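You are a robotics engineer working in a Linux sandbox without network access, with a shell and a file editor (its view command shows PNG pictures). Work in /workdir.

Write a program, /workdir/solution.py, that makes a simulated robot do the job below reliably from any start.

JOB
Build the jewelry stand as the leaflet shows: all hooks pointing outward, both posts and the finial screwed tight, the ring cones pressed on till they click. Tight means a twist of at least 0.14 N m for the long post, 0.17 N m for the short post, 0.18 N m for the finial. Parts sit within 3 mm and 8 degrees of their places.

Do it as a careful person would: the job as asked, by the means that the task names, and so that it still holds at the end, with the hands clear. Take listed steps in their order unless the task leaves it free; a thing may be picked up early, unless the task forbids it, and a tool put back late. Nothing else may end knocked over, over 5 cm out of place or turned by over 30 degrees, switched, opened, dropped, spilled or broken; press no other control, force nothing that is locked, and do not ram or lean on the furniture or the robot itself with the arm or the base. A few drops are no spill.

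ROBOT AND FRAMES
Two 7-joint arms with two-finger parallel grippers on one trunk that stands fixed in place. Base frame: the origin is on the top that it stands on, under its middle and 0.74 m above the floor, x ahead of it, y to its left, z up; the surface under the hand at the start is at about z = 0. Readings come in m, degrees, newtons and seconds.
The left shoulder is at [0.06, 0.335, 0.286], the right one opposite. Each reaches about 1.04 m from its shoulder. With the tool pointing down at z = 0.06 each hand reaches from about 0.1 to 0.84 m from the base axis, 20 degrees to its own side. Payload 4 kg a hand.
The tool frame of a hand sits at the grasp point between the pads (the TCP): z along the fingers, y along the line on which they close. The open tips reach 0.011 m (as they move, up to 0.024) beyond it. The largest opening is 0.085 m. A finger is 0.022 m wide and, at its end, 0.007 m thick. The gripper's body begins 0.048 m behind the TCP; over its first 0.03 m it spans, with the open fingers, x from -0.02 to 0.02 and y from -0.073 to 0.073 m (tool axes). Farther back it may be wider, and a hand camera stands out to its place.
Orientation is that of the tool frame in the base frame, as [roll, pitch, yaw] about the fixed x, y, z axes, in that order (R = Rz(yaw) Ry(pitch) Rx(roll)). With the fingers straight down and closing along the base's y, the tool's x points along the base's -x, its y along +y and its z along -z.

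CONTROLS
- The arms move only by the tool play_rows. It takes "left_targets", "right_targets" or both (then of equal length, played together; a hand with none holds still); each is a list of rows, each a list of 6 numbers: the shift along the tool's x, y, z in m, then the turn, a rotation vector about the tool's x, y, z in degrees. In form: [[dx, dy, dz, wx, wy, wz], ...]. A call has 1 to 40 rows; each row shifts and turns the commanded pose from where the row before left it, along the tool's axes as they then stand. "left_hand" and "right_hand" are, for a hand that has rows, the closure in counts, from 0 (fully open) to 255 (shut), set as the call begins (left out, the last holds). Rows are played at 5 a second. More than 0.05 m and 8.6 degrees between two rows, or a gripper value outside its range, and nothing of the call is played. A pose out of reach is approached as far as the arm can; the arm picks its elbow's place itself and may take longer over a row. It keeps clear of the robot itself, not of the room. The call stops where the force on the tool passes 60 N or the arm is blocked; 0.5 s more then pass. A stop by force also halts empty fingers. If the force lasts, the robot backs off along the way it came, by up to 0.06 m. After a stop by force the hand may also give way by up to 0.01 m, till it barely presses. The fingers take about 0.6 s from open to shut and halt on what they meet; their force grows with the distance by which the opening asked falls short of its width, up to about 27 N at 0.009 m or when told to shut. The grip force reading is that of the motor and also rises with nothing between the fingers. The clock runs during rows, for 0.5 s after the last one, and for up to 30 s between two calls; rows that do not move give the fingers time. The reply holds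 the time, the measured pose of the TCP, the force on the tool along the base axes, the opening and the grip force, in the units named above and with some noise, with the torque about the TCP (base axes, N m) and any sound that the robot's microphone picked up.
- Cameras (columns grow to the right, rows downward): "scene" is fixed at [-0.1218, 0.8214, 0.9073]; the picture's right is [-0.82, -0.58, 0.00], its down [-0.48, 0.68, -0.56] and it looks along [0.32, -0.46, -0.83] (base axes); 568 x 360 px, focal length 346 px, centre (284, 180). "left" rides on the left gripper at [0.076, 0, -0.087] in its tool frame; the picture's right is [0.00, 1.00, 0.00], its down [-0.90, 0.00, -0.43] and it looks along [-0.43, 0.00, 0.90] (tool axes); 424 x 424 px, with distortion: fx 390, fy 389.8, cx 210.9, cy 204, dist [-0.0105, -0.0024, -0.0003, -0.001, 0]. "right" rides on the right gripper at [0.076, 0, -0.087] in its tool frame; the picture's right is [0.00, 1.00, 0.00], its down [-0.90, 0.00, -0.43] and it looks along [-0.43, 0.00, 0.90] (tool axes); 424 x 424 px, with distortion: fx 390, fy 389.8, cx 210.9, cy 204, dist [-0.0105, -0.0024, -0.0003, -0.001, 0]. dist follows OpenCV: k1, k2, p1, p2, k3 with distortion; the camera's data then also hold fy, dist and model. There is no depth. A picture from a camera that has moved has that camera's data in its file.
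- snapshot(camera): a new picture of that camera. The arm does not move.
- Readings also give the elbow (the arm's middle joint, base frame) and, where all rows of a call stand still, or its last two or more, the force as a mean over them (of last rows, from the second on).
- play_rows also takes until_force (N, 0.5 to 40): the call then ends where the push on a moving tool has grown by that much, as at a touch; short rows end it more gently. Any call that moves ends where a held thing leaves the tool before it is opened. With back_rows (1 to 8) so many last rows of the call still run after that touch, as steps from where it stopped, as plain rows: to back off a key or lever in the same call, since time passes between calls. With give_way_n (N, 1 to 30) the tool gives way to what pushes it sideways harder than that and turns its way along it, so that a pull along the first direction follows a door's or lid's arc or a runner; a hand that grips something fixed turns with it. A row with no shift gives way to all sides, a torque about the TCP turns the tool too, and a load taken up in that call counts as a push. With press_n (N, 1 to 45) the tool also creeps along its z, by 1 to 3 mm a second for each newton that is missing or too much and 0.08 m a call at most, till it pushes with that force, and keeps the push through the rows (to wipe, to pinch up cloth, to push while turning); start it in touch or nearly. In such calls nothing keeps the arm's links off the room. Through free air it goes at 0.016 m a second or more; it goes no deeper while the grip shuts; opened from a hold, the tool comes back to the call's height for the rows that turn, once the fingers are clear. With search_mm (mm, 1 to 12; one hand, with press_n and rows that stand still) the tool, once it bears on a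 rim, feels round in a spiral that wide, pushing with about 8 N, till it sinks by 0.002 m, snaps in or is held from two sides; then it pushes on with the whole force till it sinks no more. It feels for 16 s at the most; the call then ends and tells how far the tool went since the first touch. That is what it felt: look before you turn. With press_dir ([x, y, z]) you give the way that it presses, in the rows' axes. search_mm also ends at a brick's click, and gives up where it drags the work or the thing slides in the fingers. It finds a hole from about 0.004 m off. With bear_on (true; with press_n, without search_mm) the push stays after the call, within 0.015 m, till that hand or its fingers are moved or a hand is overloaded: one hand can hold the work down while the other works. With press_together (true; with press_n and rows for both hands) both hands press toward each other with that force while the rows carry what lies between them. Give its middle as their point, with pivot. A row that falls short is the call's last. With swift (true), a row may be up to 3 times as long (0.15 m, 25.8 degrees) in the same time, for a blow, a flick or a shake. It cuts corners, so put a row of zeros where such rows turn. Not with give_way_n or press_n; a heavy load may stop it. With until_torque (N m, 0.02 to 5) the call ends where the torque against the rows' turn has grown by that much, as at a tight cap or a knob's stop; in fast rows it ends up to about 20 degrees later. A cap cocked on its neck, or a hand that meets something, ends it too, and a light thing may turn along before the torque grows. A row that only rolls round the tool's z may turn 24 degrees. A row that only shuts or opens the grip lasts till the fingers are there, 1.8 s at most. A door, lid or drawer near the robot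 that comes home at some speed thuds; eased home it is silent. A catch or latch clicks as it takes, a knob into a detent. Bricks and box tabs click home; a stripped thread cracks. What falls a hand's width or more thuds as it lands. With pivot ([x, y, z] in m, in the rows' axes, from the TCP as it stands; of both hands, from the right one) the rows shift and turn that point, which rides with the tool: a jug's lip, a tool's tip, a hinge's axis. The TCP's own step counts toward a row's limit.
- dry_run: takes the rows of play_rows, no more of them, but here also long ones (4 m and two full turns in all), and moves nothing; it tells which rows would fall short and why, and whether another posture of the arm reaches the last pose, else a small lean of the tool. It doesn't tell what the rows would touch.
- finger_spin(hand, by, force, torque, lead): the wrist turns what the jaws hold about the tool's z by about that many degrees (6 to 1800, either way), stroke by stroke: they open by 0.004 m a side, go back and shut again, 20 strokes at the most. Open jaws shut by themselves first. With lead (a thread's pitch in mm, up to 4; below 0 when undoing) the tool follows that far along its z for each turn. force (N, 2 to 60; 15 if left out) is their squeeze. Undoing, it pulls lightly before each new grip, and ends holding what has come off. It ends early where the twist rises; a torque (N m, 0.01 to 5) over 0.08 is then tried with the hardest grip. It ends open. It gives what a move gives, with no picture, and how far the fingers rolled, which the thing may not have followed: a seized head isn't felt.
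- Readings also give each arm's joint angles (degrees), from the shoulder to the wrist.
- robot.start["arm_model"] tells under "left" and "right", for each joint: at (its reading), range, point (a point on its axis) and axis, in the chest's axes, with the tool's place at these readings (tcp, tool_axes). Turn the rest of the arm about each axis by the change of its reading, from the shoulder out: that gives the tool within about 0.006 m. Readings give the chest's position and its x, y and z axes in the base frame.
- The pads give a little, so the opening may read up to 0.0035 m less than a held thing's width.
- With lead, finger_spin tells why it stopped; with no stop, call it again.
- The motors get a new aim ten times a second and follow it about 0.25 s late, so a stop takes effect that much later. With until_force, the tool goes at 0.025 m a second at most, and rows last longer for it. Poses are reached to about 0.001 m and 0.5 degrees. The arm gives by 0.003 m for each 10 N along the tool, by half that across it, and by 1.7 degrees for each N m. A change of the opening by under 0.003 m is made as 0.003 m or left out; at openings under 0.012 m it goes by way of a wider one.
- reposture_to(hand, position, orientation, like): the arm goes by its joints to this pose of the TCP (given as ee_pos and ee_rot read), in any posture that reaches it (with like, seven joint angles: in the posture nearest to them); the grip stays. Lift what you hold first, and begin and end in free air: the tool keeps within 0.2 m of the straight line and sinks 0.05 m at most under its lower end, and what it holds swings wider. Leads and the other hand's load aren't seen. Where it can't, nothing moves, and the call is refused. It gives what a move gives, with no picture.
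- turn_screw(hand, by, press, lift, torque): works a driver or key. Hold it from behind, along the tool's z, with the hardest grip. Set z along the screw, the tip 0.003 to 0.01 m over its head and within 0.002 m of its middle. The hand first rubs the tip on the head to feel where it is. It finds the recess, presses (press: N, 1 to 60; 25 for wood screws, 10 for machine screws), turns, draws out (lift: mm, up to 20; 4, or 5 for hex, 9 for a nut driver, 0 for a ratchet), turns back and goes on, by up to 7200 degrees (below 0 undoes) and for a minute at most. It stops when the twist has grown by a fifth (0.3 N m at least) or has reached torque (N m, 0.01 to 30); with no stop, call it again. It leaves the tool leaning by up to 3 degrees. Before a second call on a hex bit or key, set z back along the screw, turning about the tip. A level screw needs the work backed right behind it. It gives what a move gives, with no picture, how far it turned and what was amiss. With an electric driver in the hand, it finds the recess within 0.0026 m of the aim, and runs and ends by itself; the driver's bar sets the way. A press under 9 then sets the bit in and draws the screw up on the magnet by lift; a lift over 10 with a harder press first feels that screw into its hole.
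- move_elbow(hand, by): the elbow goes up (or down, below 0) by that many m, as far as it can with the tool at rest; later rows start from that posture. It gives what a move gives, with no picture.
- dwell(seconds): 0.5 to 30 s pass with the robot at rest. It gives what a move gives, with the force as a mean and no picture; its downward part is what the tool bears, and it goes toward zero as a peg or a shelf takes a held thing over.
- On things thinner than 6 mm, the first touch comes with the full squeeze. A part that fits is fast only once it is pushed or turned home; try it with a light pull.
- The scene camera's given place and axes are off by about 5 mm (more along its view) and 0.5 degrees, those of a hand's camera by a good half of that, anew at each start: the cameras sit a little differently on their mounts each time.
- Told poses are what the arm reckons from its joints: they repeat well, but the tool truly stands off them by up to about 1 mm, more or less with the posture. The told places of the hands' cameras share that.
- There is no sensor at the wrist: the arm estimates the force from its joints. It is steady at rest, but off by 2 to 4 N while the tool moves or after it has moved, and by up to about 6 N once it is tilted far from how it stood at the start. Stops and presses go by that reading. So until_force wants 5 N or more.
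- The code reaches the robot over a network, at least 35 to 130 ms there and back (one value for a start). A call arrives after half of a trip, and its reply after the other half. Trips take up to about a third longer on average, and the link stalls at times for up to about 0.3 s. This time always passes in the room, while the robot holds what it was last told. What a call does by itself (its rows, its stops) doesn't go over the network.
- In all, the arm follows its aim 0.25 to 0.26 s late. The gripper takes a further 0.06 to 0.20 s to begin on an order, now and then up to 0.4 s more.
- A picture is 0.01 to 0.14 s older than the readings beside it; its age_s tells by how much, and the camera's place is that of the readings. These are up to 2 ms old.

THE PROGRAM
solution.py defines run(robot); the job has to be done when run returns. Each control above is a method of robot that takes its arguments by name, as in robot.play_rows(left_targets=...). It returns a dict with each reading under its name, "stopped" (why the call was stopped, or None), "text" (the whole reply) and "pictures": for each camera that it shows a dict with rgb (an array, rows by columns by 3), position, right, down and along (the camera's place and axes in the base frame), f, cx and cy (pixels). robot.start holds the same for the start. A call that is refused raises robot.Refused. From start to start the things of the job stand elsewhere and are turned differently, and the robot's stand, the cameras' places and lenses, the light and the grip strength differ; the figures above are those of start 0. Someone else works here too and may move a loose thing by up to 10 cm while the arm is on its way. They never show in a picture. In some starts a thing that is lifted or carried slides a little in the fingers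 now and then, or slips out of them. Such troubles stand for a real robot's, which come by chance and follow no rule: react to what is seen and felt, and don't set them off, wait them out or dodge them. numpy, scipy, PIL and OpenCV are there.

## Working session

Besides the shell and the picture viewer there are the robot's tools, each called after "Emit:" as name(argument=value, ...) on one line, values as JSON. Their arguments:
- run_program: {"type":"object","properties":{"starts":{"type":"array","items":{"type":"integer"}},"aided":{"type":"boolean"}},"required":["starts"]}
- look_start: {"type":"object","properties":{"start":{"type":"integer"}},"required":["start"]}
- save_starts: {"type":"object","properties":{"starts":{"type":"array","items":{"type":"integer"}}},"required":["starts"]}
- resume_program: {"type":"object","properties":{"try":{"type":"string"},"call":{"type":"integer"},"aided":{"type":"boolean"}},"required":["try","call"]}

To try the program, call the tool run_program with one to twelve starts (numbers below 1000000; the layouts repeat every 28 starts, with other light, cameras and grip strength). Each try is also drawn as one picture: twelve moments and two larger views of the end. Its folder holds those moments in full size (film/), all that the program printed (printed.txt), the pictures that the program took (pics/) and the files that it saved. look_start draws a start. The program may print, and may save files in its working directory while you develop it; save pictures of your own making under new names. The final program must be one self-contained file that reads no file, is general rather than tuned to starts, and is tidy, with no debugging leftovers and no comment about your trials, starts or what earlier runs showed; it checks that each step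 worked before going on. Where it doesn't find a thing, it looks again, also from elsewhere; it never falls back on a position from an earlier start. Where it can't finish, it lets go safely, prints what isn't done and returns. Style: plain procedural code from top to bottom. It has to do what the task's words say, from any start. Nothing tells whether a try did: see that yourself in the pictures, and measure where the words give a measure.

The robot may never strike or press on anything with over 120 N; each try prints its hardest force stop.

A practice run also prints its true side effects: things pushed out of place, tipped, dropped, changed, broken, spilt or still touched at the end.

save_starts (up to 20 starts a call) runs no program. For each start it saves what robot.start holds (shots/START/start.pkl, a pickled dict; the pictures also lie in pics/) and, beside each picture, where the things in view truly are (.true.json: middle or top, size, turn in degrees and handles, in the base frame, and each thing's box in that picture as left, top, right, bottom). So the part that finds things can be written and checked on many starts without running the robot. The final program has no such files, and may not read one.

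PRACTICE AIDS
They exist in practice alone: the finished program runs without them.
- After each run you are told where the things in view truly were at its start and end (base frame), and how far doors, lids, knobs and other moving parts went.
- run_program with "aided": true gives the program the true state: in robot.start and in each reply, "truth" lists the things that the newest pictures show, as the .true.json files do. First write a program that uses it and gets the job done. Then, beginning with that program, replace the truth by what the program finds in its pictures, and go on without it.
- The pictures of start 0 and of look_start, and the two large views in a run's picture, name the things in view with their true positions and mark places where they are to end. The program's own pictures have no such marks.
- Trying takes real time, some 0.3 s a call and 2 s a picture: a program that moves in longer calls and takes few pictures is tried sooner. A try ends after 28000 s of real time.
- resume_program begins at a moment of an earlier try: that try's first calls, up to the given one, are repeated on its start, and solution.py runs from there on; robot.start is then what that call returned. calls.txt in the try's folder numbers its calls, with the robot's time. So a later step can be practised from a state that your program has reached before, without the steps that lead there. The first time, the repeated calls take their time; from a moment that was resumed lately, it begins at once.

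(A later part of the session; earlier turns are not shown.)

```bash
cd /workdir && cat src/a_base.py src/DEV.py src/T_a.py src/k_run.py src/j_building.py
```

```text
"""Builds the jewelry stand.

The hand cameras survey the table. Each part is then picked up in the leaflet's order, stood up by way of the
table where need be, measured in the fingers, lowered into its seat, made fast, and checked by eye.
"""

from contextlib import suppress
from itertools import islice, takewhile

import cv2
import numpy as np
from scipy.spatial import ConvexHull, cKDTree
from scipy.spatial.transform import Rotation

HANDS = ("left", "right")
OTHER = {"left": "right", "right": "left"}
SHOULDER = {"left": np.array([0.06, 0.33, 0.286]), "right": np.array([0.06, -0.33, 0.286])}
JOINT_SIGN = {"left": np.array([-1, 1, 1, 1, 1, 1, 1]), "right": np.array([1, 1, -1, 1, -1, 1, -1])}
UPPER_ARM, FOREARM, WRIST_TO_TCP = 0.4208, 0.3144, 0.3095
OPEN = 0.0853
STILL = [0.0] * 6
RANDOM = np.random.default_rng(0)

state = {}


# ---------------------------------------------------------------- poses

def shift(x=0.0, y=0.0, z=0.0):
    pose = np.eye(4)
    pose[:3, 3] = x, y, z
    return pose


def turn(axis, degrees):
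    i, j = {"x": (1, 2), "y": (2, 0), "z": (0, 1)}[axis]
    cos, sin = np.cos(np.radians(degrees)), np.sin(np.radians(degrees))
    pose = np.eye(4)
    pose[i, i], pose[i, j], pose[j, i], pose[j, j] = cos, -sin, sin, cos
    return pose


def make_pose(position, axes):
    pose = np.eye(4)
    pose[:3, :3], pose[:3, 3] = axes, position
    return pose


def inverse(pose):
    return make_pose(-pose[:3, :3].T @ pose[:3, 3], pose[:3, :3].T)


def apply(pose, points):
    return np.asarray(points) @ pose[:3, :3].T + pose[:3, 3]


def twist_pose(twist):
    return make_pose(twist[:3], Rotation.from_rotvec(twist[3:]).as_matrix())


def gap(a, b):
    """Distance in metres and angle in degrees between two poses."""
    cos = (np.trace(a[:3, :3].T @ b[:3, :3]) - 1) / 2
    return np.linalg.norm(a[:3, 3] - b[:3, 3]), np.degrees(np.arccos(np.clip(cos, -1, 1)))


def heading(vector):
    return np.degrees(np.arctan2(vector[1], vector[0]))


def wrap(degrees, period=360):
    return (degrees + period / 2) % period - period / 2


# ---------------------------------------------------------------- arm kinematics

def arm_chain(hand, joints):
    """Elbow, wrist and tool pose for joint angles that are all counted about +z and +y."""
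    upper = shift(*SHOULDER[hand]) @ turn("z", joints[0]) @ turn("y", joints[1]) @ shift(z=UPPER_ARM)
    lower = upper @ turn("z", joints[2]) @ turn("y", joints[3]) @ shift(z=FOREARM)
    tool = lower @ turn("z", joints[4]) @ turn("y", joints[5]) @ turn("z", joints[6] + 180) @ shift(z=WRIST_TO_TCP)
    return upper[:3, 3], lower[:3, 3], tool


def freedom(joints):
    """How far, in degrees, postures are from the singular ones, in which the arm cannot tell the force on its tool."""
    return np.hypot(joints[..., 5], np.minimum(np.abs(joints[..., 1]), np.abs(np.abs(joints[..., 4]) - 90)))


def solve_arm(hand, tools, room=6):
    """For each of many tool poses, the two elbow-up postures; NaN where out of reach or too near the wrist's limits."""
    reach = tools[:, :3, 3] - WRIST_TO_TCP * tools[:, :3, 2] - SHOULDER[hand]
    span = np.linalg.norm(reach, axis=1)
    bend = np.arccos(np.clip((span ** 2 - UPPER_ARM ** 2 - FOREARM ** 2) / (2 * UPPER_ARM * FOREARM), -1, 1))
    rise = np.arccos(np.clip((span ** 2 + UPPER_ARM ** 2 - FOREARM ** 2) / (2 * UPPER_ARM * span), -1, 1))
    swing, lean = np.arctan2(reach[:, 1], reach[:, 0]), np.arccos(reach[:, 2] / span) - rise
    wrist = Rotation.from_euler("ZY", np.c_[swing, lean + bend]).as_matrix().transpose(0, 2, 1) @ tools[:, :3, :3]
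    first = np.degrees(np.c_[swing, lean, 0 * lean, bend, np.arctan2(wrist[:, 1, 2], wrist[:, 0, 2]),
                             np.arccos(wrist[:, 2, 2].clip(-1, 1)), np.arctan2(-wrist[:, 2, 1], wrist[:, 2, 0])])
    both = np.stack([first, wrap(first * [1, 1, 1, 1, 1, -1, 1] + [0, 0, 0, 0, 180, 0, 180])], 1)
    usable = (np.abs(both[..., 4:]) < np.array([175, 117, 175]) - room).all(2) & (np.abs(span - 0.4895) < 0.2375)[:, None]
    return np.where((usable & (freedom(both) > 15))[..., None], both, np.nan)


def postures(hand, tool, room=10):
    return sorted([joints for joints in solve_arm(hand, tool[None], room)[0] if np.isfinite(joints[0])], key=lambda joints: abs(joints[4]))


# ======== development only
import pickle, time, traceback
LOG = open("log.txt", "w")
def log(*a):
    with np.printoptions(precision=4, suppress=True, linewidth=200):
        print("%7.1f" % state["reading"]["time"], *a, file=LOG, flush=True)
_call, _look = call, look
NCALL = [0]
def call(control, **arguments):
    NCALL[0] += 1
    try:
        r = _call(control, **arguments)
    except Blocked as e:
        NCALL[0] -= 1
        log("  REFUSED", control, np.round(arguments.get("position", 0), 3), np.round(arguments.get("like", 0)), "from", np.round(state["reading"].get(str(arguments.get("hand")) + "_joint angles", 0)), e)
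        raise
    except Trouble as e:
        log("  #%d DROP" % NCALL[0], control, [l for l in state["reading"]["text"].split("\n") if "stopped" in l or "heard" in l or "width" in l or "ee_pos" in l])
        raise
    h = arguments.get("hand") or ("left" if "left_targets" in arguments else "right")
    o = {k: v for k, v in arguments.items() if not k.endswith("targets") and k not in ("position", "orientation", "like", "hand")}
    extra = [l for l in r["text"].split("\n") if l and not l.startswith(("time", "left_", "right_", "chest")) and "joints allow" not in l]
    extra = [l.replace("the commanded pose now lies on the row's line, as far along as the tool got", "").replace("the force on the tool changed by as much as was asked", "FORCE") for l in extra]
    o = {k.replace("until_", "u").replace("left_", "").replace("right_", ""): v for k, v in o.items() if k != "press_dir"}
    dq = np.abs(np.array(r[h + "_joint angles"]) - arguments["like"]).max().round() if "like" in arguments else ""
    log("  #%d" % NCALL[0], control[:6], h[0], o or "", r[h + "_ee_pos"], "F", r[h + "_ft_force"], "w", r[h + "_gripper_width"], dq, extra or "")
    return r
NPIC = [0]
def look(hand):
    NCALL[0] += 1
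    r = state["robot"].snapshot(camera=hand)
    p = r["pictures"][hand]
    NPIC[0] += 1
    state["truth"] = r.get("truth")
    log("  #%d" % NCALL[0], "picture", NPIC[0], hand)
    pickle.dump({"hand": hand, "picture": p, "width": opening(hand), "truth": r.get("truth"),
                 "state": {k: state[k] for k in ("table tint", "mount", "mount error", "things", "held")}}, open("v%03d.pkl" % NPIC[0], "wb"))
    view, held = make_view(hand, p, opening(hand)), state["held"]
    if held:
        held["pose"] = view["tool"] @ held["grip"]
    return view | {"n": NPIC[0]}
def note(*a):
    log(*[round(float(x), 4) if isinstance(x, (float, np.floating)) else np.array(x) if isinstance(x, tuple) else x for x in a])
def checkpoint(name, **extra):
    log("CHECKPOINT", name, NCALL[0])
    pickle.dump(({k: v for k, v in state.items() if k != "robot"}, extra, NCALL[0], NPIC[0]), open("c%04d.pkl" % NCALL[0], "wb"))
def restore(robot, path):
    s, extra, NCALL[0], NPIC[0] = pickle.load(open(path, "rb"))
    state.update({"trail": {hand: [] for hand in HANDS}, "examined": [], "failed": [], "doubts": 0, "heard": "", "last": None, "stand lost": False, "sweeps": 0, "rest": {hand: np.array([np.sign(SHOULDER[hand][1]) * 60, 0, 0, 70, 0, 100, 0]) for hand in HANDS}} | s, robot=robot)
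    if isinstance(state["hints"], list): state["hints"] = {k: [s for kk, s in state["hints"] if kk == k] for k in SHAPE}
    return extra
RESUME = None
def run(robot):
    t0, left = time.time(), []
    try:
        if RESUME:
            restore(robot, RESUME)
        else:
            survey(begin(robot))
            note("FOUND", {k: n for k in SHAPE for n in [sum(t["kind"] == k for t in state["things"])] if n != COUNT[k]})
        while True:
            try:
                build()
                note("HUBS", [misalignment(h) for h in fitted("six-way hub", "four-way hub")])
                break
            except Trouble as e:
                kind = (unfinished() or ["look"])[0]
                log("GAVE UP", e)
                left.append(kind)
                break
        checkpoint("leave")
        leave()
    except Exception:
        log(traceback.format_exc())
        left.append("CRASH")
    checkpoint("end")
    print(left, round(state["reading"]["time"]), round(time.time() - t0))


# ---------------------------------------------------------------- the whole job

def unfinished():
    return [kind for kind in STEPS if len(fitted(kind)) < COUNT[kind]]


def inspect_stand():
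    """Makes sure that no part has been knocked out of its seat since it was fitted."""
    for kinds in (["mirror", "dish"], ["cone"], ["long hook"], ["short hook"]):
        check_fitted(fitted(*kinds), np.mean([middle_of(part) for part in fitted(*kinds)], 0))


def build():
    """Works through the leaflet's steps in their order, and gives up at one that takes too many tries."""
    tries = dict.fromkeys(STEPS, 0)
    while True:
        kind = (unfinished() or STEPS[-1:])[0]
        tries[kind] += 1
        if tries[kind] > 50 + 15 * COUNT[kind]:
            raise Trouble(f"no way was found to fit the {kind}")
        checkpoint(kind)
        try:
            if not unfinished():
                return inspect_stand()
            advance(kind)
        except Trouble as trouble:
            note("TROUBLE", trouble)
            tries[kind] += 3


def leave():
    """Sets down what is still held and takes both hands away from the stand."""
    for attempt in range(6):
        try:
            if state["held"] and attempt < 3:
                deliver(None)
            elif state["held"]:
                put_down_here()
            for hand in HANDS:
                park(hand)
            return
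        except Trouble as trouble:
            print(f"While leaving: {trouble}.")


def run(robot):
    views = begin(robot)
    try:
        survey(views)
        build()
    except Trouble as trouble:
        print(f"Stopped: {trouble}.")
    leave()
    faults = [f"{COUNT[kind] - len(fitted(kind))} x {kind} not fitted" for kind in unfinished()]
    faults += [f"{part['kind']} not tight" for part in fitted(*SCREWED) if part.get("twist", 0) < 0.2]
    faults += ["a cone did not click" for cone in fitted("cone") if not cone.get("clicked")]
    print("Not done: " + ", ".join(faults) + "." if faults else "The stand is built.")


# ---------------------------------------------------------------- building the stand

STEPS = ["mirror", "dish", "cone", "long post", "six-way hub", "long hook", "short post", "four-way hub", "short hook", "finial"]
SEATS = {
    "mirror": [shift(SLOT[0] / 1000, SLOT[1] / 1000, SLAB_TOP) @ turn("z", yaw) for yaw in (0, 180)],
    "dish": [shift(RING[0] / 1000, RING[1] / 1000, SLAB_TOP)],
    "cone": [shift(x / 1000, y / 1000, SLAB_TOP) for x, y in PEGS],
    "long post": [shift(z=SLAB_TOP)],
    "six-way hub": [shift(z=0.088) @ turn("z", yaw) for yaw in range(0, 360, 60)],
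    "long hook": [turn("z", yaw) @ shift(0.04, 0, 0.101) for yaw in range(0, 360, 60)],
    "short post": [shift(z=0.114)],
    "four-way hub": [shift(z=0.154) @ turn("z", yaw) for yaw in range(0, 360, 90)],
    "short hook": [turn("z", yaw) @ shift(0.04, 0, 0.167) for yaw in range(0, 360, 90)],
    "finial": [shift(z=0.18)],
}
ENTRY = {"mirror": 0.014, "dish": 0.006, "cone": 0.007, "long post": 0.012, "short post": 0.012, "finial": 0.012,
         "six-way hub": 0.038, "four-way hub": 0.038, "long hook": 0.0115, "short hook": 0.0115}
SCREWED = ("long post", "short post", "finial")
STANDS_PROUD = {"long post": 0.005, "short post": 0.005, "finial": 0.0075, "cone": 0.0015}
PITCH, STROKE, TIGHT = 1.25, 100, 0.26
CLAMPED = {"short post": "six-way hub", "finial": "four-way hub"}
DRAG = {"six-way hub": 0.5, "four-way hub": 6}
CARRIER = {"long hook": "six-way hub", "short hook": "four-way hub"}


def open_seats(kind):
    """The poses that are still to be filled by a part of this kind; those of hooks go with their hub."""
    seats = [state["slab"]["pose"] @ seat for seat in SEATS[kind]]
    if kind in CARRIER:
        hub = fitted(CARRIER[kind])[0]
        seats = [hub["pose"] @ inverse(SEATS[hub["kind"]][0]) @ seat for seat in SEATS[kind]]
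    return [seat for seat in seats if all(gap(seat, thing["pose"])[0] > 0.015 for thing in fitted(kind))]


def nearest_seat(kind, pose):
    options = [option for seat in open_seats(kind) for option in alike(kind, seat, 2)]
    return min(options, key=lambda option: np.dot(gap(option, pose), [1000, 1]))


def insert(held, seat, attempt):
    """Lowers the held part into its seat, feeling for it if need be; tells whether it went in.

    A hook is tried a little to either side instead, because rubbing on its socket would turn the hub."""
    hand, kind, entry = held["hand"], held["kind"], ENTRY[held["kind"]]
    stop = STANDS_PROUD.get(kind, 0)
    sidesteps = [(0, 1.2, -1.2), (0.6, -0.6, 2.2, -2.2), (0,)][attempt] if kind in CARRIER else (0,)

    def height():
        note("at", (tool_pose(hand) @ held["grip"])[:3, 3] - seat[:3, 3])
        return (tool_pose(hand) @ held["grip"])[2, 3] - seat[2, 3] - stop

    move(hand, raised(seat @ inverse(held["grip"]), entry + 0.014), step=0.012)
    for sidestep in sidesteps:
        tool = seat @ shift(y=sidestep / 1000) @ inverse(held["grip"])
        if not move(hand, raised(tool, entry + 0.004), step=0.003, until_force=8 if sidestep == sidesteps[0] else 30)["stopped"]:
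            move(hand, *[raised(tool, entry - depth / 1000) for depth in range(-2, 4)], raised(tool, stop - 0.003), step=0.002, until_force=7)
        if height() < entry - stop - 0.002:
            break
    else:
        if len(sidesteps) > 1:
            return False
    slid = np.clip(height() + stop - entry - 0.0005, 0, 0.005) * (kind in SCREWED)
    entry, stop = entry + slid, stop + slid
    for _ in range(2):
        if height() < 0.0025:
            break
        play(hand, [STILL] * 10, press_n=8, press_dir=(-tool[2, :3]).tolist(), search_mm=3 + 2 * attempt)
        if height() > entry - stop - 0.002:
            break
    aside = np.linalg.norm((tool_pose(hand) @ held["grip"] - seat)[:2, 3])
    return height() < 0.0025 and (aside < 0.006 or "snap" in state["heard"])


def screw_tight(part):
    """Turns a part down its thread till it bears, then tightens it; gives the twist that was reached.

    The strokes are short, as long ones swing the elbow round and pull the tool off the part's axis."""
    hand, tool = part["hand"], tool_pose(part["hand"])
    state["held"], rolled, reached, torque = None, 0, 0, TIGHT
    for stroke in [STROKE / 2] + [STROKE] * 30:
        reply = call("finger_spin", hand=hand, by=stroke, torque=0.1, lead=PITCH)
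        rolled += reply.get("fingers rolled", 0)
        if "twist" in str(reply["stopped"]):
            if "twist" in str(call("finger_spin", hand=hand, by=60, torque=torque)["stopped"]):
                return torque
< truncated lines 332-338 >
...ss_on(hand, spot, force, step=0.0015):
    """Presses straight down on a spot with shut fingers."""
    if opening(hand) > 0.002:
        set_jaws(hand, 0)
    tool = tool_pose(hand)
    lean = -tool[2, :3]
    corner = 0.0053 * lean + [0.00575 * np.clip(lean[0] / 0.3, -1, 1), 0, tip_reach(0) - 0.0053]
    touch = shift(*(spot - apply(tool, corner))) @ tool
    move(hand, raised(touch, 0.003), step=0.004)
    move(hand, raised(touch, -0.02), step=step, until_force=force)
    note("pressed", tool_pose(hand)[:3, 3] - touch[:3, 3])
    move(hand, raised(touch, 0.02), step=0.008)


def press_cone(cone):
    """Presses on a cone's tip, harder each time, till it clicks; tells whether it did."""
    for force, step in ((22, 0.0015), (36, 0.0015), (40, 0.003)):
        if "snap" not in state["heard"]:
            press_on(cone["hand"], apply(cone["pose"], [0, 0, SHAPE["cone"][0][:, 2].max()]), force, step)
    if "snap" not in state["heard"]: note("NO SNAP")
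    return "snap" in state["heard"]


def seen_in_seat(part, views):
    """The pose that some views show for a fitted part: its seat, or stuck above it; None if it is not there."""
    seat, sights = part["pose"], [sight_of(view, part) for view in views]
    match = fit(sights, seat, (0.5, 0.5, 0.7, 2, 2, 3), None, (5, 3, 2))[1]
    guesses = [seat @ shift(z=height) for height in (0.003, 0.006, 0.009, 0.012)]
    guesses += [seat @ turn("x", tilt) @ shift(z=height) for tilt in (15, -15, 30, -30) for height in (0.005, 0.009) if part["kind"] in HOOKS]
    guesses += [seat @ turn("y", tilt) @ shift(z=0.006) for tilt in (8, -8, 16, -16) if part["kind"] == "mirror"]
    stuck, better, _ = best_fit(sights, guesses, (1, 1, 2, 4, 4, 4), None, (8, 5, 3, 2))
    note("sits", part["kind"], match, "stuck", better, stuck[:3, 3] - seat[:3, 3], gap(stuck, seat)[1])
    if better > max(0.55, match + 0.15) and stuck[2, 3] > seat[2, 3] + 0.002:
        return stuck
    return seat if match > 0.45 else None


def make_sure(part, place):
    """Checks that a part has stayed in its seat, in doubt from two sides, the mirror by its face. A hook that stands proud is pressed down."""
    hand, kind = part["hand"], part["kind"]
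    for _ in range(3):
        open_jaws(hand)
        views = [look(hand)]
        track_stand(views[0], part["pose"][:3, 3])
        if kind == "mirror":
            views = [look_at(middle_of(part), 0.27, along=part["pose"][:3, 1])]
        elif seen_in_seat(part, views) is part["pose"]:
            return
        else:
            views.append(look_at(middle_of(part), 0.27))
        track_stand(views[-1], part["pose"][:3, 3])
        pose = seen_in_seat(part, views)
        if pose is None:
            forget(part)
            raise Trouble(f"the {kind} did not stay in its seat")
        if pose is part["pose"] or kind in (*SCREWED, "cone"):
            return
        if kind not in CARRIER or gap(pose, part["pose"])[1] > 12:
            break
        approach(place)
        press_on(hand, apply(pose, [0, 0, 0.018]), 8)
        rise(hand, 0.03)
    part.update(pose=pose, fitted=False, trust=CERTAIN)
    raise Trouble(f"the {kind} is stuck above its seat")


def fit_part(place):
    """Puts the held part into its seat and makes it fast. One that has slid in the fingers is first gripped anew."""
    held = state["held"]
    hand, kind = held["hand"], held["kind"]
    approach(place)
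    state["heard"] = ""
    for attempt in range(3):
        view = look(hand)
        track_stand(view, place["pose"][:3, 3])
        if not measure_grip(view) and kind != "mirror" and held.get("regrips", 0) < 2:
            held.update(grasp=held["grasp"] | {"fits": False}, regrips=held.get("regrips", 0) + 1)
            raise Trouble(f"the {kind} sits badly in the fingers")
        seat = nearest_seat(kind, place["pose"])
        checkpoint("seat")
        if insert(held, seat, attempt):
            break
        move(hand, raised(tool_pose(hand), 0.02), raised(seat @ inverse(held["grip"]), HOVER), step=0.01)
    else:
        held.update(grasp=held["grasp"] | {"fits": kind == "mirror"}, regrips=0)
        raise Trouble(f"the {kind} does not go into its seat")
    held.update(pose=seat, fitted=True)
    if kind in SCREWED:
        held["twist"] = screw_tight(held)
        note("TWIST", held["twist"])
    let_go(held, 0.072 if kind == "cone" else HOVER)
    if kind == "cone":
        held["clicked"] = press_cone(held)
    make_sure(held, place)
    if held.get("twist") == 0:
        held["fitted"] = False
        raise Trouble(f"the {kind} does not catch its thread")


def turn_hub(hub, angle):
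    """Grips a fitted hub from above and turns it, with its hooks, about the post. It is watched, as it may slip in the jaws."""
    goal = hub["pose"] @ turn("z", angle)
    steps = plan(hub, [goal])
    if not steps:
        raise Trouble(f"the {hub['kind']} cannot be reached")
    note("TURN", angle)
    grip(hub, steps[0])
    hand, axis = hub["hand"], hub["pose"][:3, 3]
    for _ in range(4):
        track_hub(look(hand))
        tool, angle = tool_pose(hand), wrap(heading(goal[:3, 0]) - heading(hub["pose"][:3, 0]))
        if abs(angle) < 0.8:
            break
        move(hand, *[about(axis, part) @ tool for part in np.linspace(0, angle, int(abs(angle) / 5) + 2)[1:]])
        move_things(tier(hub), about(axis, heading((tool_pose(hand) @ inverse(tool))[:3, 0])))
    let_go(hub)
    open_jaws(hand)
    track_stand(look(hand), axis)


def misalignment(hub):
    return wrap(heading(state["slab"]["pose"][:3, 0]) - heading(hub["pose"][:3, 0]), PERIOD[hub["kind"]])


def check_fitted(parts, spot):
    """Makes sure that some fitted parts are all still there; one that several views do not show is struck off."""
    for _ in range(5):
        view = look_at(spot, 0.3)
        track_stand(view, spot)
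        parts = [part for part in parts if seen_in_seat(part, [view]) is None]
        if not parts:
            return
    for part in parts:
        forget(part)
    raise Trouble(f"a {parts[0]['kind']} has left its seat")


def align_hub(hub):
    """Turns a hub into line with the slab, allowing for the screw on top to drag it along a little."""
    check_fitted(tier(hub)[1:], apply(hub["pose"], [0, 0, 0.02]))
    hub["turns"], angle = hub.get("turns", 0) + 1, misalignment(hub) + DRAG[hub["kind"]]
    hub["aligned"] = abs(angle) < 0.6 + 0.6 * hub["turns"]
    note("ALIGN", angle)
    if not hub["aligned"]:
        turn_hub(hub, angle)


def deliver(kind):
    """Carries the held part to its seat or to where it is gripped anew."""
    held = state["held"]
    steps = held["kind"] == kind and plan(held, open_seats(kind))
    if steps and len(steps) == 2:
        return fit_part(steps[1])
    steps = steps or plan(held)
    if not steps:
        state["failed"].clear()
        held["grip"] = inverse(held["grasp"]["tool"])
        raise Trouble(f"there is nowhere to put the {held['kind']}")
    put_down(steps[1])


def helpful_turn(hub, planner):
    """An angle by which to turn a hub so that a plan can be made, or None."""
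    parts, period = tier(hub), PERIOD[hub["kind"]]
    for angle in sorted(misalignment(hub) + np.arange(-180, 180, period / 2), key=abs)[1:]:
        change = about(hub["pose"][:3, 3], angle)
        move_things(parts, change)
        steps = planner()
        move_things(parts, inverse(change))
        if steps and plan(hub, [change @ hub["pose"]]):
            return angle
    return None


def pick_cost(thing, things, least=SQUEEZE):
    """How hard it would be to pick up a part if only some given things were about."""
    actual, state["things"] = state["things"], things
    steps = plan(thing, least=least)
    state["things"] = actual
    return steps[0]["cost"] + steps[0]["grasp"]["cost"] if steps else np.inf


def cramped_part():
    """A loose part that the growing stand would box in before its turn has come, and the pick that takes it away; or None."""
    slab = state["slab"]["pose"]
    for thing in loose():
        if thing.get("rescues", 0) < 2 and np.linalg.norm(middle_of(thing) - slab[:3, 3]) < 0.25:
            kinds = STEPS[:STEPS.index(thing["kind"]) + (COUNT[thing["kind"]] > 1)]
            stand = [{"kind": kind, "pose": slab @ seat, "fitted": True} for kind in kinds for seat in SEATS[kind][:COUNT[kind]]]
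            later = pick_cost(thing, fitted() + stand, LEAST_ROOM)
            steps = later > 150 and later > pick_cost(thing, fitted()) + 100 and plan(thing, least=SQUEEZE)
            thing["rescues"] = thing.get("rescues", 0) + (1 if steps else 2)
            if steps:
                note("RESCUE", thing["kind"], middle_of(thing), later, steps[0]["cost"])
                return thing, steps[0]
    return None


def make_way(thing):
    """For a part that cannot be fitted as things stand: turns its hub, looks at it again, or else gets it out into the open."""
    hub = thing["kind"] in HOOKS and fitted(CARRIER[thing["kind"]])[0]
    angle = hub and plan(thing) and helpful_turn(hub, lambda: plan(thing, open_seats(thing["kind"])))
    if angle:
        return turn_hub(hub, angle)
    thing["snags"] = thing.get("snags", 0) + 1
    if thing["snags"] % 2:
        state["failed"] = [(hand, tool) for hand, tool in state["failed"] if thing["snags"] % 6 < 5 and gap(tool, thing["pose"])[0] < 0.05]
        view, thing["trust"] = look_at(middle_of(thing), 0.3), thing["trust"] * (thing["trust"] == CERTAIN)
        update_things(view)
        if not thing["trust"]:
            forget(thing)
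        return None
    if pick_cost(thing, fitted()) + 100 < pick_cost(thing, state["things"]):
        distances = [(np.linalg.norm(middle_of(other) - middle_of(thing)), other) for other in loose() if other is not thing]
        for distance, other in sorted(distances, key=lambda entry: entry[0]):
            steps = distance < 0.12 and plan(other)
            if steps:
                note("NEIGHBOUR", other["kind"])
                return take(other, steps[0])
    steps, push = plan(thing, least=SQUEEZE), thing["match"] > 0.62 and plan_shove(thing)
    if steps and not (push and thing["snags"] > 4):
        note("SQUEEZE", thing["kind"], steps[0]["cost"])
        return take(thing, steps[0])
    angle = hub and not steps and gap(hub["pose"], thing["pose"])[0] < 0.17 and helpful_turn(hub, lambda: plan(thing, least=SQUEEZE))
    if angle:
        return turn_hub(hub, angle)
    if push:
        note("SHOVE", thing["kind"], push[2][3][:3, 2:].ravel(), push[2][-1][:3, 3])
        return shove(thing, *push)
    return search_for(thing["kind"])


def fetch(kind):
    """Picks up the part of this kind that is easiest to fit."""
    options = []
    for thing in sorted(loose(kind), key=lambda other: (other is not state["last"], -other["trust"])):
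        steps = plan(thing, open_seats(kind))
        if steps:
            options.append((sum(step["cost"] + REGRIP_COST / 2 for step in steps) + 1000 * (1 - thing["match"]), thing, steps))
            if thing is state["last"]:
                break
    if options:
        _, thing, steps = min(options, key=lambda option: option[0])
        note("PLAN", kind, [(s["hand"][0], [i for i, g in enumerate(GRASPS[kind]) if g is s["grasp"]], s["skew"], round(s["cost"]), s["pose"][:2, 3].round(2).tolist()) for s in steps])
        return take(thing, steps[0])
    make_way(min(loose(kind), key=lambda thing: (thing.get("snags", 0), -thing["match"])))
    raise Trouble(f"there was no way to fit a {kind}")


def examine_oddities(kind, views, most):
    """While a part is missing, takes a close look at the things in some views that might be it."""
    spots = [(match, spot) for view in views for match, odd_kind, spot in view["oddities"] if odd_kind == kind]
    for _ in range(most):
        taken = cKDTree([middle_of(thing) for thing in state["things"]] + state["examined"][-6:])
        spots = [(match, spot) for match, spot in spots if taken.query(spot)[0] > 0.03]
        if spots and missing(kind):
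            state["examined"].append(max(spots, key=lambda entry: entry[0])[1])
            examine(kind, state["examined"][-1])


def follow_hint(kind):
    """Looks for a part that has gone missing near where it was last known."""
    spot, views = state["hints"][kind].pop(0), []
    for distance in (0.38, 0.5, 0.45):
        if missing(kind):
            views.append(look_at(spot, distance))
            update_things(views[-1])
    examine_oddities(kind, views, 2)


def search_for(kind):
    """Looks all over the table for a part, then into the corners that those pictures have left out."""
    state["sweeps"] += 1
    views, cells = sweep_table([], state["sweeps"] % 3), WITHIN_REACH[inside(WITHIN_REACH, state["edges"]) > 0.03]
    for view in views:
        update_things(view)
    for _ in range(10):
        for view in views:
            cells = cells[~well_shown(view, cells) | (pick_pixels(view["pale"], project(view, cells)) > 0)]
        if not missing(kind) or not len(cells):
            break
        spot = cells[np.argmax(cKDTree(cells).query_ball_point(cells, 0.1, return_length=True))]
        cells = cells[np.linalg.norm(cells - spot, axis=1) > 0.12]
        with suppress(Trouble):
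            views.append(look_at(spot, 0.4))
            update_things(views[-1])
    examine_oddities(kind, views, 4)
    raise Trouble(f"a {kind} was missing")


def find_stand_again():
    """Finds the slab after it has been shifted."""
    slab = state["slab"]["pose"]
    view = look_at(slab[:3, 3], 0.5)
    free = usable_pixels(view, []) & ~cv2.dilate(tidy(view["brass"] + view["pink"] + view["teal"] > 0.5, 1), disc(2))
    poses = [thing["pose"] @ turn("z", yaw) for thing in search(view, "marble", free) for yaw in (0, 180)]
    pose = min(poses, key=lambda option: np.dot(gap(option, slab), [1000, 1]), default=None)
    if pose is None or gap(pose, slab)[0] > 0.15:
        raise Trouble("the slab is not where it was")
    note("SLAB", pose[:3, 3] - slab[:3, 3], gap(pose, slab))
    guesses = [level(pose @ shift(x=step / 1000) @ inverse(slab), slab[:3, 3]) for step in (0, 20, -20, 40, -40)]
    fits = [fit_brass(view, fitted(), guess, pose[:3, 3], (5, 5, 0.3, 0.1, 0.1, 2), placed(SHAPE["slab"], slab)) for guess in guesses]
    move_things(fitted(), level(max(fits, key=lambda option: option[1])[0], slab[:3, 3]))
    state["stand lost"] = False
    track_stand(view, pose[:3, 3])


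def advance(kind):
    """Does the next thing that is needed to fit a part of this kind."""
    hubs = [hub for hub in fitted(CLAMPED.get(kind)) if not hub.get("aligned")]
    lost = [other for other in STEPS if missing(other) and state["hints"][other]]
    if state["stand lost"]:
        find_stand_again()
    elif state["held"]:
        deliver(kind)
    elif lost:
        follow_hint(lost[0])
    elif cramped := cramped_part():
        take(*cramped)
    elif hubs:
        align_hub(hubs[0])
    elif loose(kind):
        fetch(kind)
    else:
        search_for(kind)
```

```bash
cd /workdir && cat src/i_handling.py src/e_motion.py
```

```text
# ---------------------------------------------------------------- measuring from close by

def sight_of(view, thing):
    """A sight of one part, without the edges that it shares with the stand's parts of the same colour."""
    colour = COLOUR[thing["kind"]]
    others = silhouette(view, solids_of([other for other in fitted() if other is not thing and (colour == "metal" or COLOUR[other["kind"]] == colour)]))
    own = cv2.dilate(silhouette(view, solids_of([thing])), disc(1))
    return view, colour if colour == "pink" else "sharp", SHAPE[thing["kind"]], view["free"] & (own | ~cv2.dilate(others, disc(3)))


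def measure_grip(view):
    """Finds out how the held part sits between the fingers, and tells whether that is still as it was gripped."""
    held = state["held"]
    frame, sights = view["tool"] @ shift(z=tip_reach(view["width"]) - 0.007), [(view, "sharp", SHAPE[held["kind"]], view["free"])]
    if "hub" in held["kind"]:
        turned = best_fit(sights, [held["pose"] @ turn("z", angle) for angle in range(-24, 25, 4)], (0.3, 0.3, 0.3, 0.2, 0.2, 3), held["pose"])[0]
        held["pose"] = held["pose"] @ turn("z", heading((inverse(held["pose"]) @ turned)[:3, 0]))
    local, give = inverse(frame) @ held["pose"], 0.3 if held["kind"] == "mirror" else 1

    def slide(pose):
        return gap(inverse(frame) @ pose @ inverse(local), np.eye(4))

    def merit(result):
        return result[1] - min(0.25, np.dot(slide(result[0]), [50, 0.012]))

    fits = [fit(sights, held["pose"], (0.4, 0.2, 0.4, 0.3, give, 0.3), frame, (4, 3, 2)),
            fit(sights, held["pose"], (0.6, 0.3, 0.6, give, 2 * give, give), frame, (8, 6, 4, 3, 2))]
    if max(fits, key=merit)[1] < 0.75:
        steps = np.linspace(-0.008, 0.008, 5)
        guesses = [frame @ shift(x, 0, z) @ turn("y", angle * give) @ local for x in steps for z in steps for angle in (0, 15, -15)]
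        guesses += [raised(held["pose"], -sag) for sag in (0.012, 0.016, 0.02, 0.024)]
        slid = [fit(sights, guess, (1.5, 0.3, 1.5, give, 4 * give, give), frame, (7, 4, 3, 2)) for guess in guesses]
        fits += [result for result in slid if result[1] > 0.62]
    pose, match, _ = max(fits, key=merit)
    note("grip", held["kind"], match, (inverse(frame) @ pose @ inverse(local))[:3, 3], slide(pose)[1])
    if match < 0.5 or abs(view["width"] - held["width"]) > 0.0025:
        note("DOUBTFUL")
        return False
    distance, angle = slide(pose)
    held["pose"], held["grip"] = pose, inverse(view["tool"]) @ pose
    return distance < 0.0025 and angle < 6


def move_things(things, change):
    for thing in things:
        thing["pose"] = change @ thing["pose"]


def level(change, near):
    """The level part of a change of pose, as it acts near a point."""
    return shift(*apply(change, near)[:2]) @ turn("z", heading(change[:3, 0])) @ shift(*-near[:2])


def tier(hub):
    """A fitted hub and the hooks on it."""
    return [hub] + fitted("long hook" if hub["kind"] == "six-way hub" else "short hook")


def fit_brass(view, things, change, near, play, *marble):
    """The change of pose that brings some of the stand's parts onto their edges in a view."""
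    covers = [thing for thing in fitted("dish", "cone", "short hook") + [state["held"]] if thing]
    free = view["free"] & ~cv2.dilate(silhouette(view, solids_of(covers)), disc(4))
    solids = solids_of([thing for thing in things if thing["kind"] not in ("dish", "cone", "short hook")])
    rest = solids_of([thing for thing in fitted() if not any(thing is other for other in things)])
    mask = cv2.dilate(silhouette(view, placed(solids, change)), disc(1))
    sights = [(view, "brass", solids, free & (mask | ~cv2.dilate(silhouette(view, rest), disc(3))))]
    sights += [(view, "marble", outline, free & ~cv2.dilate(mask, disc(4))) for outline in marble]
    return fit(sights, change, play, shift(*near), (14, 9, 5, 3, 2))


def about(point, degrees):
    return shift(*point) @ turn("z", degrees) @ shift(*-point)


def track_hub(view, guesses=range(-24, 25, 4)):
    """Finds out how far the top hub has turned on its post, and where that stands."""
    for hub in fitted("four-way hub") or fitted("six-way hub"):
        axis, sights = hub["pose"][:3, 3], [(view, "sharp", solids_of(tier(hub)), usable_pixels(view, []))]
        change, match, shown = best_fit(sights, [about(axis, angle) for angle in guesses], (0.5, 0.5, 0.2, 0.1, 0.1, 3), shift(*axis))
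        note("hub", match, shown, apply(change, axis) - axis, heading(change[:3, 0]))
        if match > 0.45 and shown > 0.25:
            move_things(tier(hub), about(axis, heading(change[:3, 0])))
            move_things(fitted(), shift(*(apply(change, axis) - axis)[:2]))


def track_stand(view, near):
    """Brings the stand's pose, and the turn of its top hub, up to date with a view that shows a spot on it."""
    track_hub(view)
    change, match, _ = fit_brass(view, fitted(), np.eye(4), near, (3, 3, 0.3, 0.1, 0.1, 1), placed(SHAPE["slab"], state["slab"]["pose"]))
    note("stand", match, apply(change, near) - near, heading(change[:3, 0]))
    if match < 0.35:
        state["stand lost"] = True
        raise Trouble("the stand does not look as expected")
    move_things(fitted(), level(change, near))
    track_hub(view, (0,))


# ---------------------------------------------------------------- taking and putting down

def avoid(step):
    state["failed"].append((step["hand"], step["pose"] @ step["grasp"]["tool"]))


def approach(step):
    """Takes the arm to the posture above a pick or a place; one that it cannot get to is not planned again."""
    try:
        use(step["hand"])
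        travel(step["hand"], step["joints"])
    except Blocked:
        avoid(step)
        raise


def rise(hand, height=HOVER):
    tool = tool_pose(hand)
    move(hand, raised(tool, 0.016), raised(tool, height), step=0.012)


def back_out(pick, **options):
    tool = tool_pose(pick["hand"])
    return move(pick["hand"], backed(tool, pick["grasp"], 0.016), backed(tool, pick["grasp"]), step=0.012, **options)


def spot_part(thing, view):
    """Makes sure that a part is where it was thought to be, and measures its pose."""
    kind = thing["kind"]
    if thing["fitted"]:
        return track_stand(view, thing["pose"][:3, 3])
    update_things(view)
    if thing["kind"] != kind or not any(other is thing for other in loose()):
        raise Trouble(f"the {kind} is not where it was")
    thing["pose"], match, shown = fit_loose(kind, thing["pose"], (4, 4, 0.3, 0.2, 0.2, 6), (view, usable_pixels(view, fitted())))
    note("spot", kind, match, shown, thing["pose"][:3, 3])
    if match < (0.45 if thing["trust"] == CERTAIN else 0.62) or shown < 0.4:
        forget(thing)
        examine(kind, middle_of(thing))
        raise Trouble(f"the {kind} does not look as expected")


def grip(thing, pick):
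    """Looks at a part from close by and closes the jaws on it. After two tries in vain, each further one is made from another side."""
    hand, grasp, kind = pick["hand"], pick["grasp"], thing["kind"]
    approach(pick)
    open_jaws(hand)
    state["doubts"] += 1
    if state["doubts"] > 2:
        avoid(pick)
    spot_part(thing, look(hand))
    poses = [pose @ turn("z", yaw) for pose in alike(kind, skewed(thing, pick["skew"]), 1) for yaw in range(0, 360, PERIOD[kind])]
    pose = min(poses, key=lambda option: gap(option, pick["pose"])[1])
    distance, angle = gap(pose, pick["pose"])
    if distance > 0.012 or angle > 12:
        raise Trouble(f"the {kind} lies otherwise than expected")
    tool, width = pose @ grasp["tool"], grasp["width"] + grasp["gape"] + SKEW_GAPE * bool(pick["skew"])
    if clearance(tool, hand_shape(width), with_other_arm(obstacles(without=thing), hand)) < pick["least"] - 0.0015:
        avoid(pick)
        raise Trouble(f"there is no room to grip the {kind}")
    if grasp["lengthwise"]:
        set_jaws(hand, width)
    move(hand, backed(tool, grasp, 0.05), backed(tool, grasp, 0.03), width=width, step=0.007)
    if not move(hand, tool, step=0.004, until_force=10)["stopped"] and gap(tool, tool_pose(hand))[0] < 0.003:
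        set_jaws(hand, 0)
    note("gripped", opening(hand), grasp["width"], apply(inverse(tool), tool_pose(hand)[:3, 3]))
    if not -0.005 < opening(hand) - grasp["width"] < 0.002:
        set_jaws(hand, width)
        back_out(pick)
        avoid(pick)
        thing["trust"] = 0.3
        raise Trouble(f"the {kind} was not gripped well")
    state["doubts"] = 0
    offset = apply(inverse(tool_pose(hand)), tool[:3, 3]) * [1, 0, 1]
    thing.update(hand=hand, grasp=grasp, grip=shift(*offset) @ inverse(grasp["tool"]), width=opening(hand))


def take(thing, pick):
    """Grips a part and lifts it, unless it is fast to something."""
    grip(thing, pick)
    state["held"], state["last"], thing["fitted"], tool = thing, thing, False, tool_pose(pick["hand"])
    if back_out(pick, until_force=14)["stopped"]:
        move(pick["hand"], tool, step=0.003)
        let_go(thing)
        avoid(pick)
        raise Trouble(f"the {thing['kind']} does not come free")


def let_go(thing, height=HOVER):
    """Opens the jaws a little and lifts the hand clear of a part."""
    state["held"], thing["trust"] = None, 0.3
    if opening(thing["hand"]) < thing["width"] + 0.004:
        set_jaws(thing["hand"], thing["width"] + thing["grasp"]["gape"])
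    rise(thing["hand"], height)


def put_down(place):
    """Sets the held part on the table. A hook does not roll, so its pose is then well known."""
    held = state["held"]
    approach(place)
    as_gripped = measure_grip(look(held["hand"]))
    tool = place["pose"] @ inverse(held["grip"])
    stopped = move(held["hand"], raised(tool, 0.04), raised(tool, 0.004), step=0.005, until_force=8)["stopped"]
    if not stopped:
        move(held["hand"], raised(tool, -0.0005), step=0.001, until_force=6)
    held["pose"] = place["pose"]
    let_go(held)
    if as_gripped and not stopped and held["kind"] in HOOKS:
        held["trust"] = CERTAIN


def put_down_here():
    """Lowers the held part till it touches what is under it, and lets it go."""
    held = state["held"]
    tool = tool_pose(held["hand"])
    move(held["hand"], raised(tool, -tool[2, 3]), step=0.003, until_force=7)
    held["pose"] = tool_pose(held["hand"]) @ held["grip"]
    let_go(held)


def room_at(spots, points):
    return (np.linalg.norm(spots[:, None, :2] - points[:, :2], axis=2) - points[:, 3]).min(1)


def strokes(thing):
    """Where the finger tips could start and end to push a part to a roomier place, the best first."""
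    skin, points, found = apply(thing["pose"], SKIN[thing["kind"]]), obstacles(without=thing), []
    for floor in (0, SLAB_TOP + 0.002)[:1 + (skin[:, 2].max() > SLAB_TOP + 0.012)]:
        in_way = points[np.abs(points[:, 2] - floor - 0.02) < 0.02]
        needed = min(0.015, room_at(middle_of(thing)[None], in_way)[0] - 0.002)
        for bearing in range(0, 360, 20):
            frame = shift(*middle_of(thing)[:2], floor) @ turn("z", bearing)
            local = apply(inverse(frame), skin)
            lane = local[(np.abs(local[:, 1]) < 0.014) & (local[:, 2] > 0.005), 0]
            for length in (0.05, 0.09) if len(lane) else ():
                path = apply(frame, np.linspace(0.012, length, 8)[:, None] * [1, 0, 0])
                from_post = np.linalg.norm([middle_of(thing)[:2], path[-1, :2]] - state["slab"]["pose"][:2, 3], axis=1)
                if room_at(path, in_way).min() > needed and inside(path, state["edges"]).min() > 0.08 and from_post[1] > min(from_post[0], 0.13):
                    merit = min(0.08, room_at(path[-1:], points[points[:, 2] < 0.15])[0]) - 0.1 * length
                    found.append((merit, apply(frame, [[lane.min() - 0.018, 0, 0], [length - 0.015, 0, 0]])))
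    return [ends for _, ends in sorted(found, key=lambda stroke: -stroke[0])]


def plan_shove(thing):
    """A hand, its posture at the outset and the poses by which its shut fingers get behind a part and push it; or None."""
    shape, own = hand_shape(0), balls(apply(thing["pose"], SKIN[thing["kind"]]), 0.002)
    points = {hand: with_other_arm(obstacles(without=thing), hand) for hand in HANDS}
    tips = [turn("z", yaw) @ turn("y", 180 - lean) @ turn("z", roll) @ shift(z=-tip_reach(0))
            for lean in (0, 25, 45, 62, 75) for yaw in range(0, 360, 30) for roll in range(0, 360, 90 if lean else 360)]
    tips = [raised(tool, 0.0025 - apply(tool, np.vstack(pads(0)))[:, 2].min()) for tool in tips]
    for start, end in strokes(thing)[:24]:
        for tool in tips:
            path = [shift(*start) @ tool @ shift(z=-back) for back in (0.08, 0.04, 0.02, 0)] + [shift(*spot) @ tool for spot in np.linspace(start, end, 5)[1:]]
            for hand in HANDS:
                for series in solve_arm(hand, np.array(path), 10).transpose(1, 0, 2):
                    if (np.abs(np.diff(series, axis=0)).max() < 25 and all(clearance(pose, shape, own) > 0 for pose in path[:4])
                            and all(posture_clearance(hand, joints, shape, points[hand]) > 0.0015 for joints in series[::-1])):
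                        return hand, series[0], path
    return None


def shove(thing, hand, joints, path):
    use(hand)
    set_jaws(hand, 0)
    travel(hand, joints)
    if not move(hand, path[3], step=0.005, until_force=7)["stopped"]:
        move(hand, path[-1], step=0.005, until_force=6)
    move(hand, path[3], path[0], step=0.012)
    thing["pose"] = path[-1] @ inverse(path[3]) @ thing["pose"]
    forget(thing)


# ---------------------------------------------------------------- moving

class Trouble(Exception):
    """A step did not go as planned."""


class Blocked(Trouble):
    """The arm cannot get to a place this way."""


def tool_pose(hand):
    reading = state["reading"]
    return make_pose(reading[hand + "_ee_pos"], Rotation.from_euler("xyz", reading[hand + "_ee_rot"], degrees=True).as_matrix())


def joints_of(hand):
    return np.array(state["reading"][hand + "_joint angles"]) * JOINT_SIGN[hand]


def opening(hand):
    return state["reading"][hand + "_gripper_width"]


def call(control, **arguments):
    """Runs one of the robot's controls, and notes sounds and the loss of a held part."""
    try:
        reply = state["reading"] = getattr(state["robot"], control)(**arguments)
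    except state["robot"].Refused as refusal:
        raise Blocked(f"{control} was refused: {refusal}") from refusal
    state["heard"] += str(reply.get("heard", ""))
    held = state["held"]
    if held and opening(held["hand"]) < 0.002:
        state["held"], held["pose"] = None, tool_pose(held["hand"]) @ held["grip"]
        forget(held)
        open_jaws(held["hand"])
        raise Trouble(f"the {held['kind']} slipped out of the fingers")
    if held and "left the" in str(reply["stopped"]):
        call("dwell", seconds=0.5)
        held.update(width=opening(held["hand"]), grasp=held["grasp"] | {"fits": False})
        raise Trouble(f"the {held['kind']} slipped and hangs in the fingers")
    return reply


def play(hand, rows, width=None, **options):
    if width is not None:
        options[hand + "_hand"] = int(np.clip(round(255 * (1 - width / OPEN)), 0, 255))
    return call("play_rows", **{hand + "_targets": rows}, **options)


def set_jaws(hand, width):
    play(hand, [STILL], width)


def open_jaws(hand):
    if opening(hand) < OPEN - 0.002:
        set_jaws(hand, OPEN)


def move(hand, *poses, step=0.04, **options):
    """Moves the tool in straight lines through some poses."""
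    start, rows = tool_pose(hand), []
    for goal in poses:
        distance, angle = gap(start, goal)
        count = int(np.ceil(max(distance / step, angle / 7, 1)))
        spin = Rotation.from_matrix(start[:3, :3].T @ goal[:3, :3]).as_rotvec() / count
        for i in range(count):
            axes = start[:3, :3] @ Rotation.from_rotvec(i * spin).as_matrix()
            rows.append([float(value) for value in (*(axes.T @ (goal[:3, 3] - start[:3, 3]) / count), *np.degrees(spin))])
        start = goal
    for first in range(0, len(rows), 40):
        if play(hand, rows[first:first + 40], **options)["stopped"]:
            break
    return state["reading"]


def raised(pose, height):
    return shift(z=height) @ pose


def carried_shape(hand):
    held = state["held"]
    return hand_shape(opening(hand), placed(SHAPE[held["kind"]], held["grip"]) if held and held["hand"] == hand else ())


def effort(hand, joints):
    """How much it takes to get to a posture, in degrees of the joint that has farthest to go."""
    return np.abs(joints - joints_of(hand)).max() + 80 * (OTHER[hand] not in state["parked"])


def higher(hand, joints, height, position=None):
    """A posture like a given one, with the tool some height above where it is, or above some position."""
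    tool = arm_chain(hand, joints)[2]
    options = postures(hand, raised(tool if position is None else make_pose(position, tool[:3, :3]), height), room=2)
    return min(options, key=lambda option: np.abs(option - joints).max(), default=joints)


def line(start, end):
    return np.linspace(start, end, int(np.abs(end - start).max() / 3) + 3)


def grown_way(hand, start, goal, is_clear):
    """The stops on a way between two postures, found by growing a tree of retraced, upward and random moves from each; or None."""
    trees = [[[start]], [[goal]]]
    low, high = [min(start[0], goal[0]) - 30, -25, 0, 20, -160, -108, -160], [max(start[0], goal[0]) + 30, 70, 0, 135, 160, 108, 160]

    def grow(tree, target, most):
        branch = min(tree, key=lambda stops: np.abs((stops[-1] - target) * [3, 3, 0, 2, 1, 2, 0.5]).sum())
        steps = list(takewhile(is_clear, line(branch[-1], target)[1:most]))
        tree += [branch + steps[-1:]] * bool(steps)
        return branch + steps[-1:]

    for stop in state["trail"][hand][:-9:-1]:
        grow(trees[0], stop, None)
    for tree, end in zip(trees, (start, goal)):
        for height in np.arange(0.06, 0.45, 0.06):
            grow(tree, higher(hand, end, height), None)
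    for side, boldness in [(0, 1), (1, 1), (0, 0.2), (1, 0.2)] * 300:
        known_stop = trees[side][RANDOM.integers(len(trees[side]))][-1]
        first = grow(trees[side], known_stop + boldness * (RANDOM.uniform(low, high) - known_stop), 16)
        second = grow(trees[1 - side], first[-1], None)
        if np.allclose(first[-1], second[-1]):
            stops, way = (first + second[-2::-1])[::1 - 2 * side], [start]
            while len(stops) > 1:
                stops = stops[next(i for i in range(len(stops) - 1, 0, -1) if i == 1 or all(map(is_clear, line(stops[0], stops[i])[1:]))):]
                way.append(stops[0])
            return way[1:-1]
    return None


def routes(hand, goal):
    """Series of postures by which the arm gets to a goal posture without touching anything.

    The low and roomy ones come first, and those that keep a held part well away from the table's edges."""
    start, shape, points = joints_of(hand), carried_shape(hand), with_other_arm(obstacles(), hand, joints_of(OTHER[hand]))
    at_ends = [(end, posture_clearance(hand, end, shape, points)) for end in (start, goal)]
    ends = np.array([arm_chain(hand, joints)[2][:3, 3] for joints in (start, goal)])

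    def folded(joints, lean, bend):
        return np.array([joints[0], lean, 0, bend, 0, 170 - lean - bend, joints[6]])

    def is_clear(joints, needed, brim):
        needed = min(needed, *[room - 0.003 + 0.001 * np.abs(joints - end).max() for end, room in at_ends])
        over_table = not state["held"] or leeway(arm_chain(hand, joints)[2][None, :3, 3])[0] > min(brim, leeway(ends).min() - 0.02)
        return over_table and freedom(joints) > min(13, freedom(start) - 2) and posture_clearance(hand, joints, shape, points) >= needed

    def along_line(height, stops, bow):
        parts = np.arange(1, stops + 1) / (stops + 1)
        aside = bow * np.cross(ends[1] - ends[0], [0, 0, 1])
        return [higher(hand, start + part * (goal - start), height, ends[0] + part * (ends[1] - ends[0]) + np.sin(np.pi * part) * aside) for part in parts]

    def legs(way):
        return [line(a, b) for a, b in zip([start, *way], [*way, goal])]

    def pieces(way):
        return [joints for leg in legs(way) if np.ptp(leg, axis=0).max() > 0.1 for joints in straight_pieces(hand, leg)]

    low = [[]] + [along_line(height, stops, bow) for height in (0.015, 0.05) for stops in (1, 3) for bow in (0, 0.25, -0.25)]
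    ways = [[higher(hand, (start + goal) / 2, height)] for height in (0.04, 0.12)] + [along_line(0.12, stops, 0) for stops in (1, 3)]
    for height in (0.08, 0.16, 0.26):
        first, last = higher(hand, start, height), higher(hand, goal, height)
        ways += [[first], [last], [first, last], [first, higher(hand, (first + last) / 2, height, ends.mean(0)), last]]
    for lean, bend in ((20, 85), (0, 85), (-20, 100)):
        middle = [folded(start, lean, bend), folded(goal, lean, bend)]
        ways += [middle[:1], middle[1:], middle, [higher(hand, start, 0.12), *middle, higher(hand, goal, 0.12)]]
    for brim, least in [(0.12, 0.014), (0.02, 0.014), (-0.1, 0.008)] * bool(state["held"]) + [(-1, 0.008)]:
        for needed, group in ((0.02, low), (0.012, low), (0.02, ways), (least, ways)):
            for way in group:
                samples = np.vstack([leg[1:] for leg in legs(way)])
                if all(is_clear(joints, needed, brim) for offset in range(4) for joints in samples[offset::4]):
                    yield pieces(way)
        for needed, rise_by in ((0.02, 0.15), (0.014, 0.3), (least, 0.5)):
            floor, ceiling = min(ends[:, 2].min() - 0.005, 0.1), ends[:, 2].max() + rise_by
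            way = grown_way(hand, start, goal, lambda joints: floor < arm_chain(hand, joints)[2][2, 3] < ceiling and is_clear(joints, needed, brim))
            note("GROWN", brim, needed, way and len(way))
            if way is not None:
                yield pieces(way)


def straight_pieces(hand, leg):
    """Splits a series of postures where the tool would swing wide or dip; gives the end of each piece."""
    path = np.array([arm_chain(hand, joints)[2][:3, 3] for joints in leg])
    swing = np.linalg.norm(path - np.linspace(path[0], path[-1], len(path)), axis=1).max()
    if len(leg) < 4 or (swing < 0.16 and path[:, 2].min() > path[[0, -1], 2].min() - 0.03):
        return [leg[-1]]
    return straight_pieces(hand, leg[:len(leg) // 2 + 1]) + straight_pieces(hand, leg[len(leg) // 2:])


def go_to_posture(hand, joints, splits=3):
    """Moves the arm by its joints; a move that the robot refuses as a whole is made in halves."""
    tool = arm_chain(hand, joints)[2]
    try:
        call("reposture_to", hand=hand, position=tool[:3, 3].tolist(), like=(joints * JOINT_SIGN[hand]).tolist(),
             orientation=Rotation.from_matrix(tool[:3, :3]).as_euler("xyz", degrees=True).tolist())
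    except Blocked:
        if not splits:
            raise
        go_to_posture(hand, (joints_of(hand) + joints) / 2, splits - 1)
        go_to_posture(hand, joints, splits - 1)
    distance, angle = gap(tool, tool_pose(hand))
    if distance > 0.01 or angle > 3:
        raise Blocked(f"the {hand} arm did not arrive: {state['reading']['stopped']}")


def travel(hand, goal):
    """Takes the arm to a posture; where a way fails, it tries another."""
    for attempt in range(3):
        way = next(islice(routes(hand, goal), 2 * attempt, None), None)
        if way is None:
            break
        try:
            for joints in way:
                state["trail"][hand].append(joints_of(hand))
                go_to_posture(hand, joints)
            return
        except Blocked as trouble:
            note("travel", trouble)
    raise Blocked(f"the {hand} arm finds no clear way")


def rest_posture(hand, swing, spin):
    return np.array([np.sign(SHOULDER[hand][1]) * swing, 0, 0, 70, 0, 100, np.clip(spin, -90, 90)])


def park(hand):
    """Raises an arm out of the other one's way."""
    if hand in state["parked"]:
        return
    shape, points = hand_shape(OPEN), obstacles()
    options = [rest_posture(hand, swing, joints_of(hand)[6]) for swing in (60, 40, 20, 0)]
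    state["rest"][hand] = max(options, key=lambda joints: posture_clearance(hand, joints, shape, points))
    travel(hand, state["rest"][hand])
    state["parked"].add(hand)


def use(hand):
    park(OTHER[hand])
    state["parked"].discard(hand)


def look(hand):
    view, held = make_view(hand, state["robot"].snapshot(camera=hand)["pictures"][hand], opening(hand)), state["held"]
    if held:
        held["pose"] = view["tool"] @ held["grip"]
    return view
```

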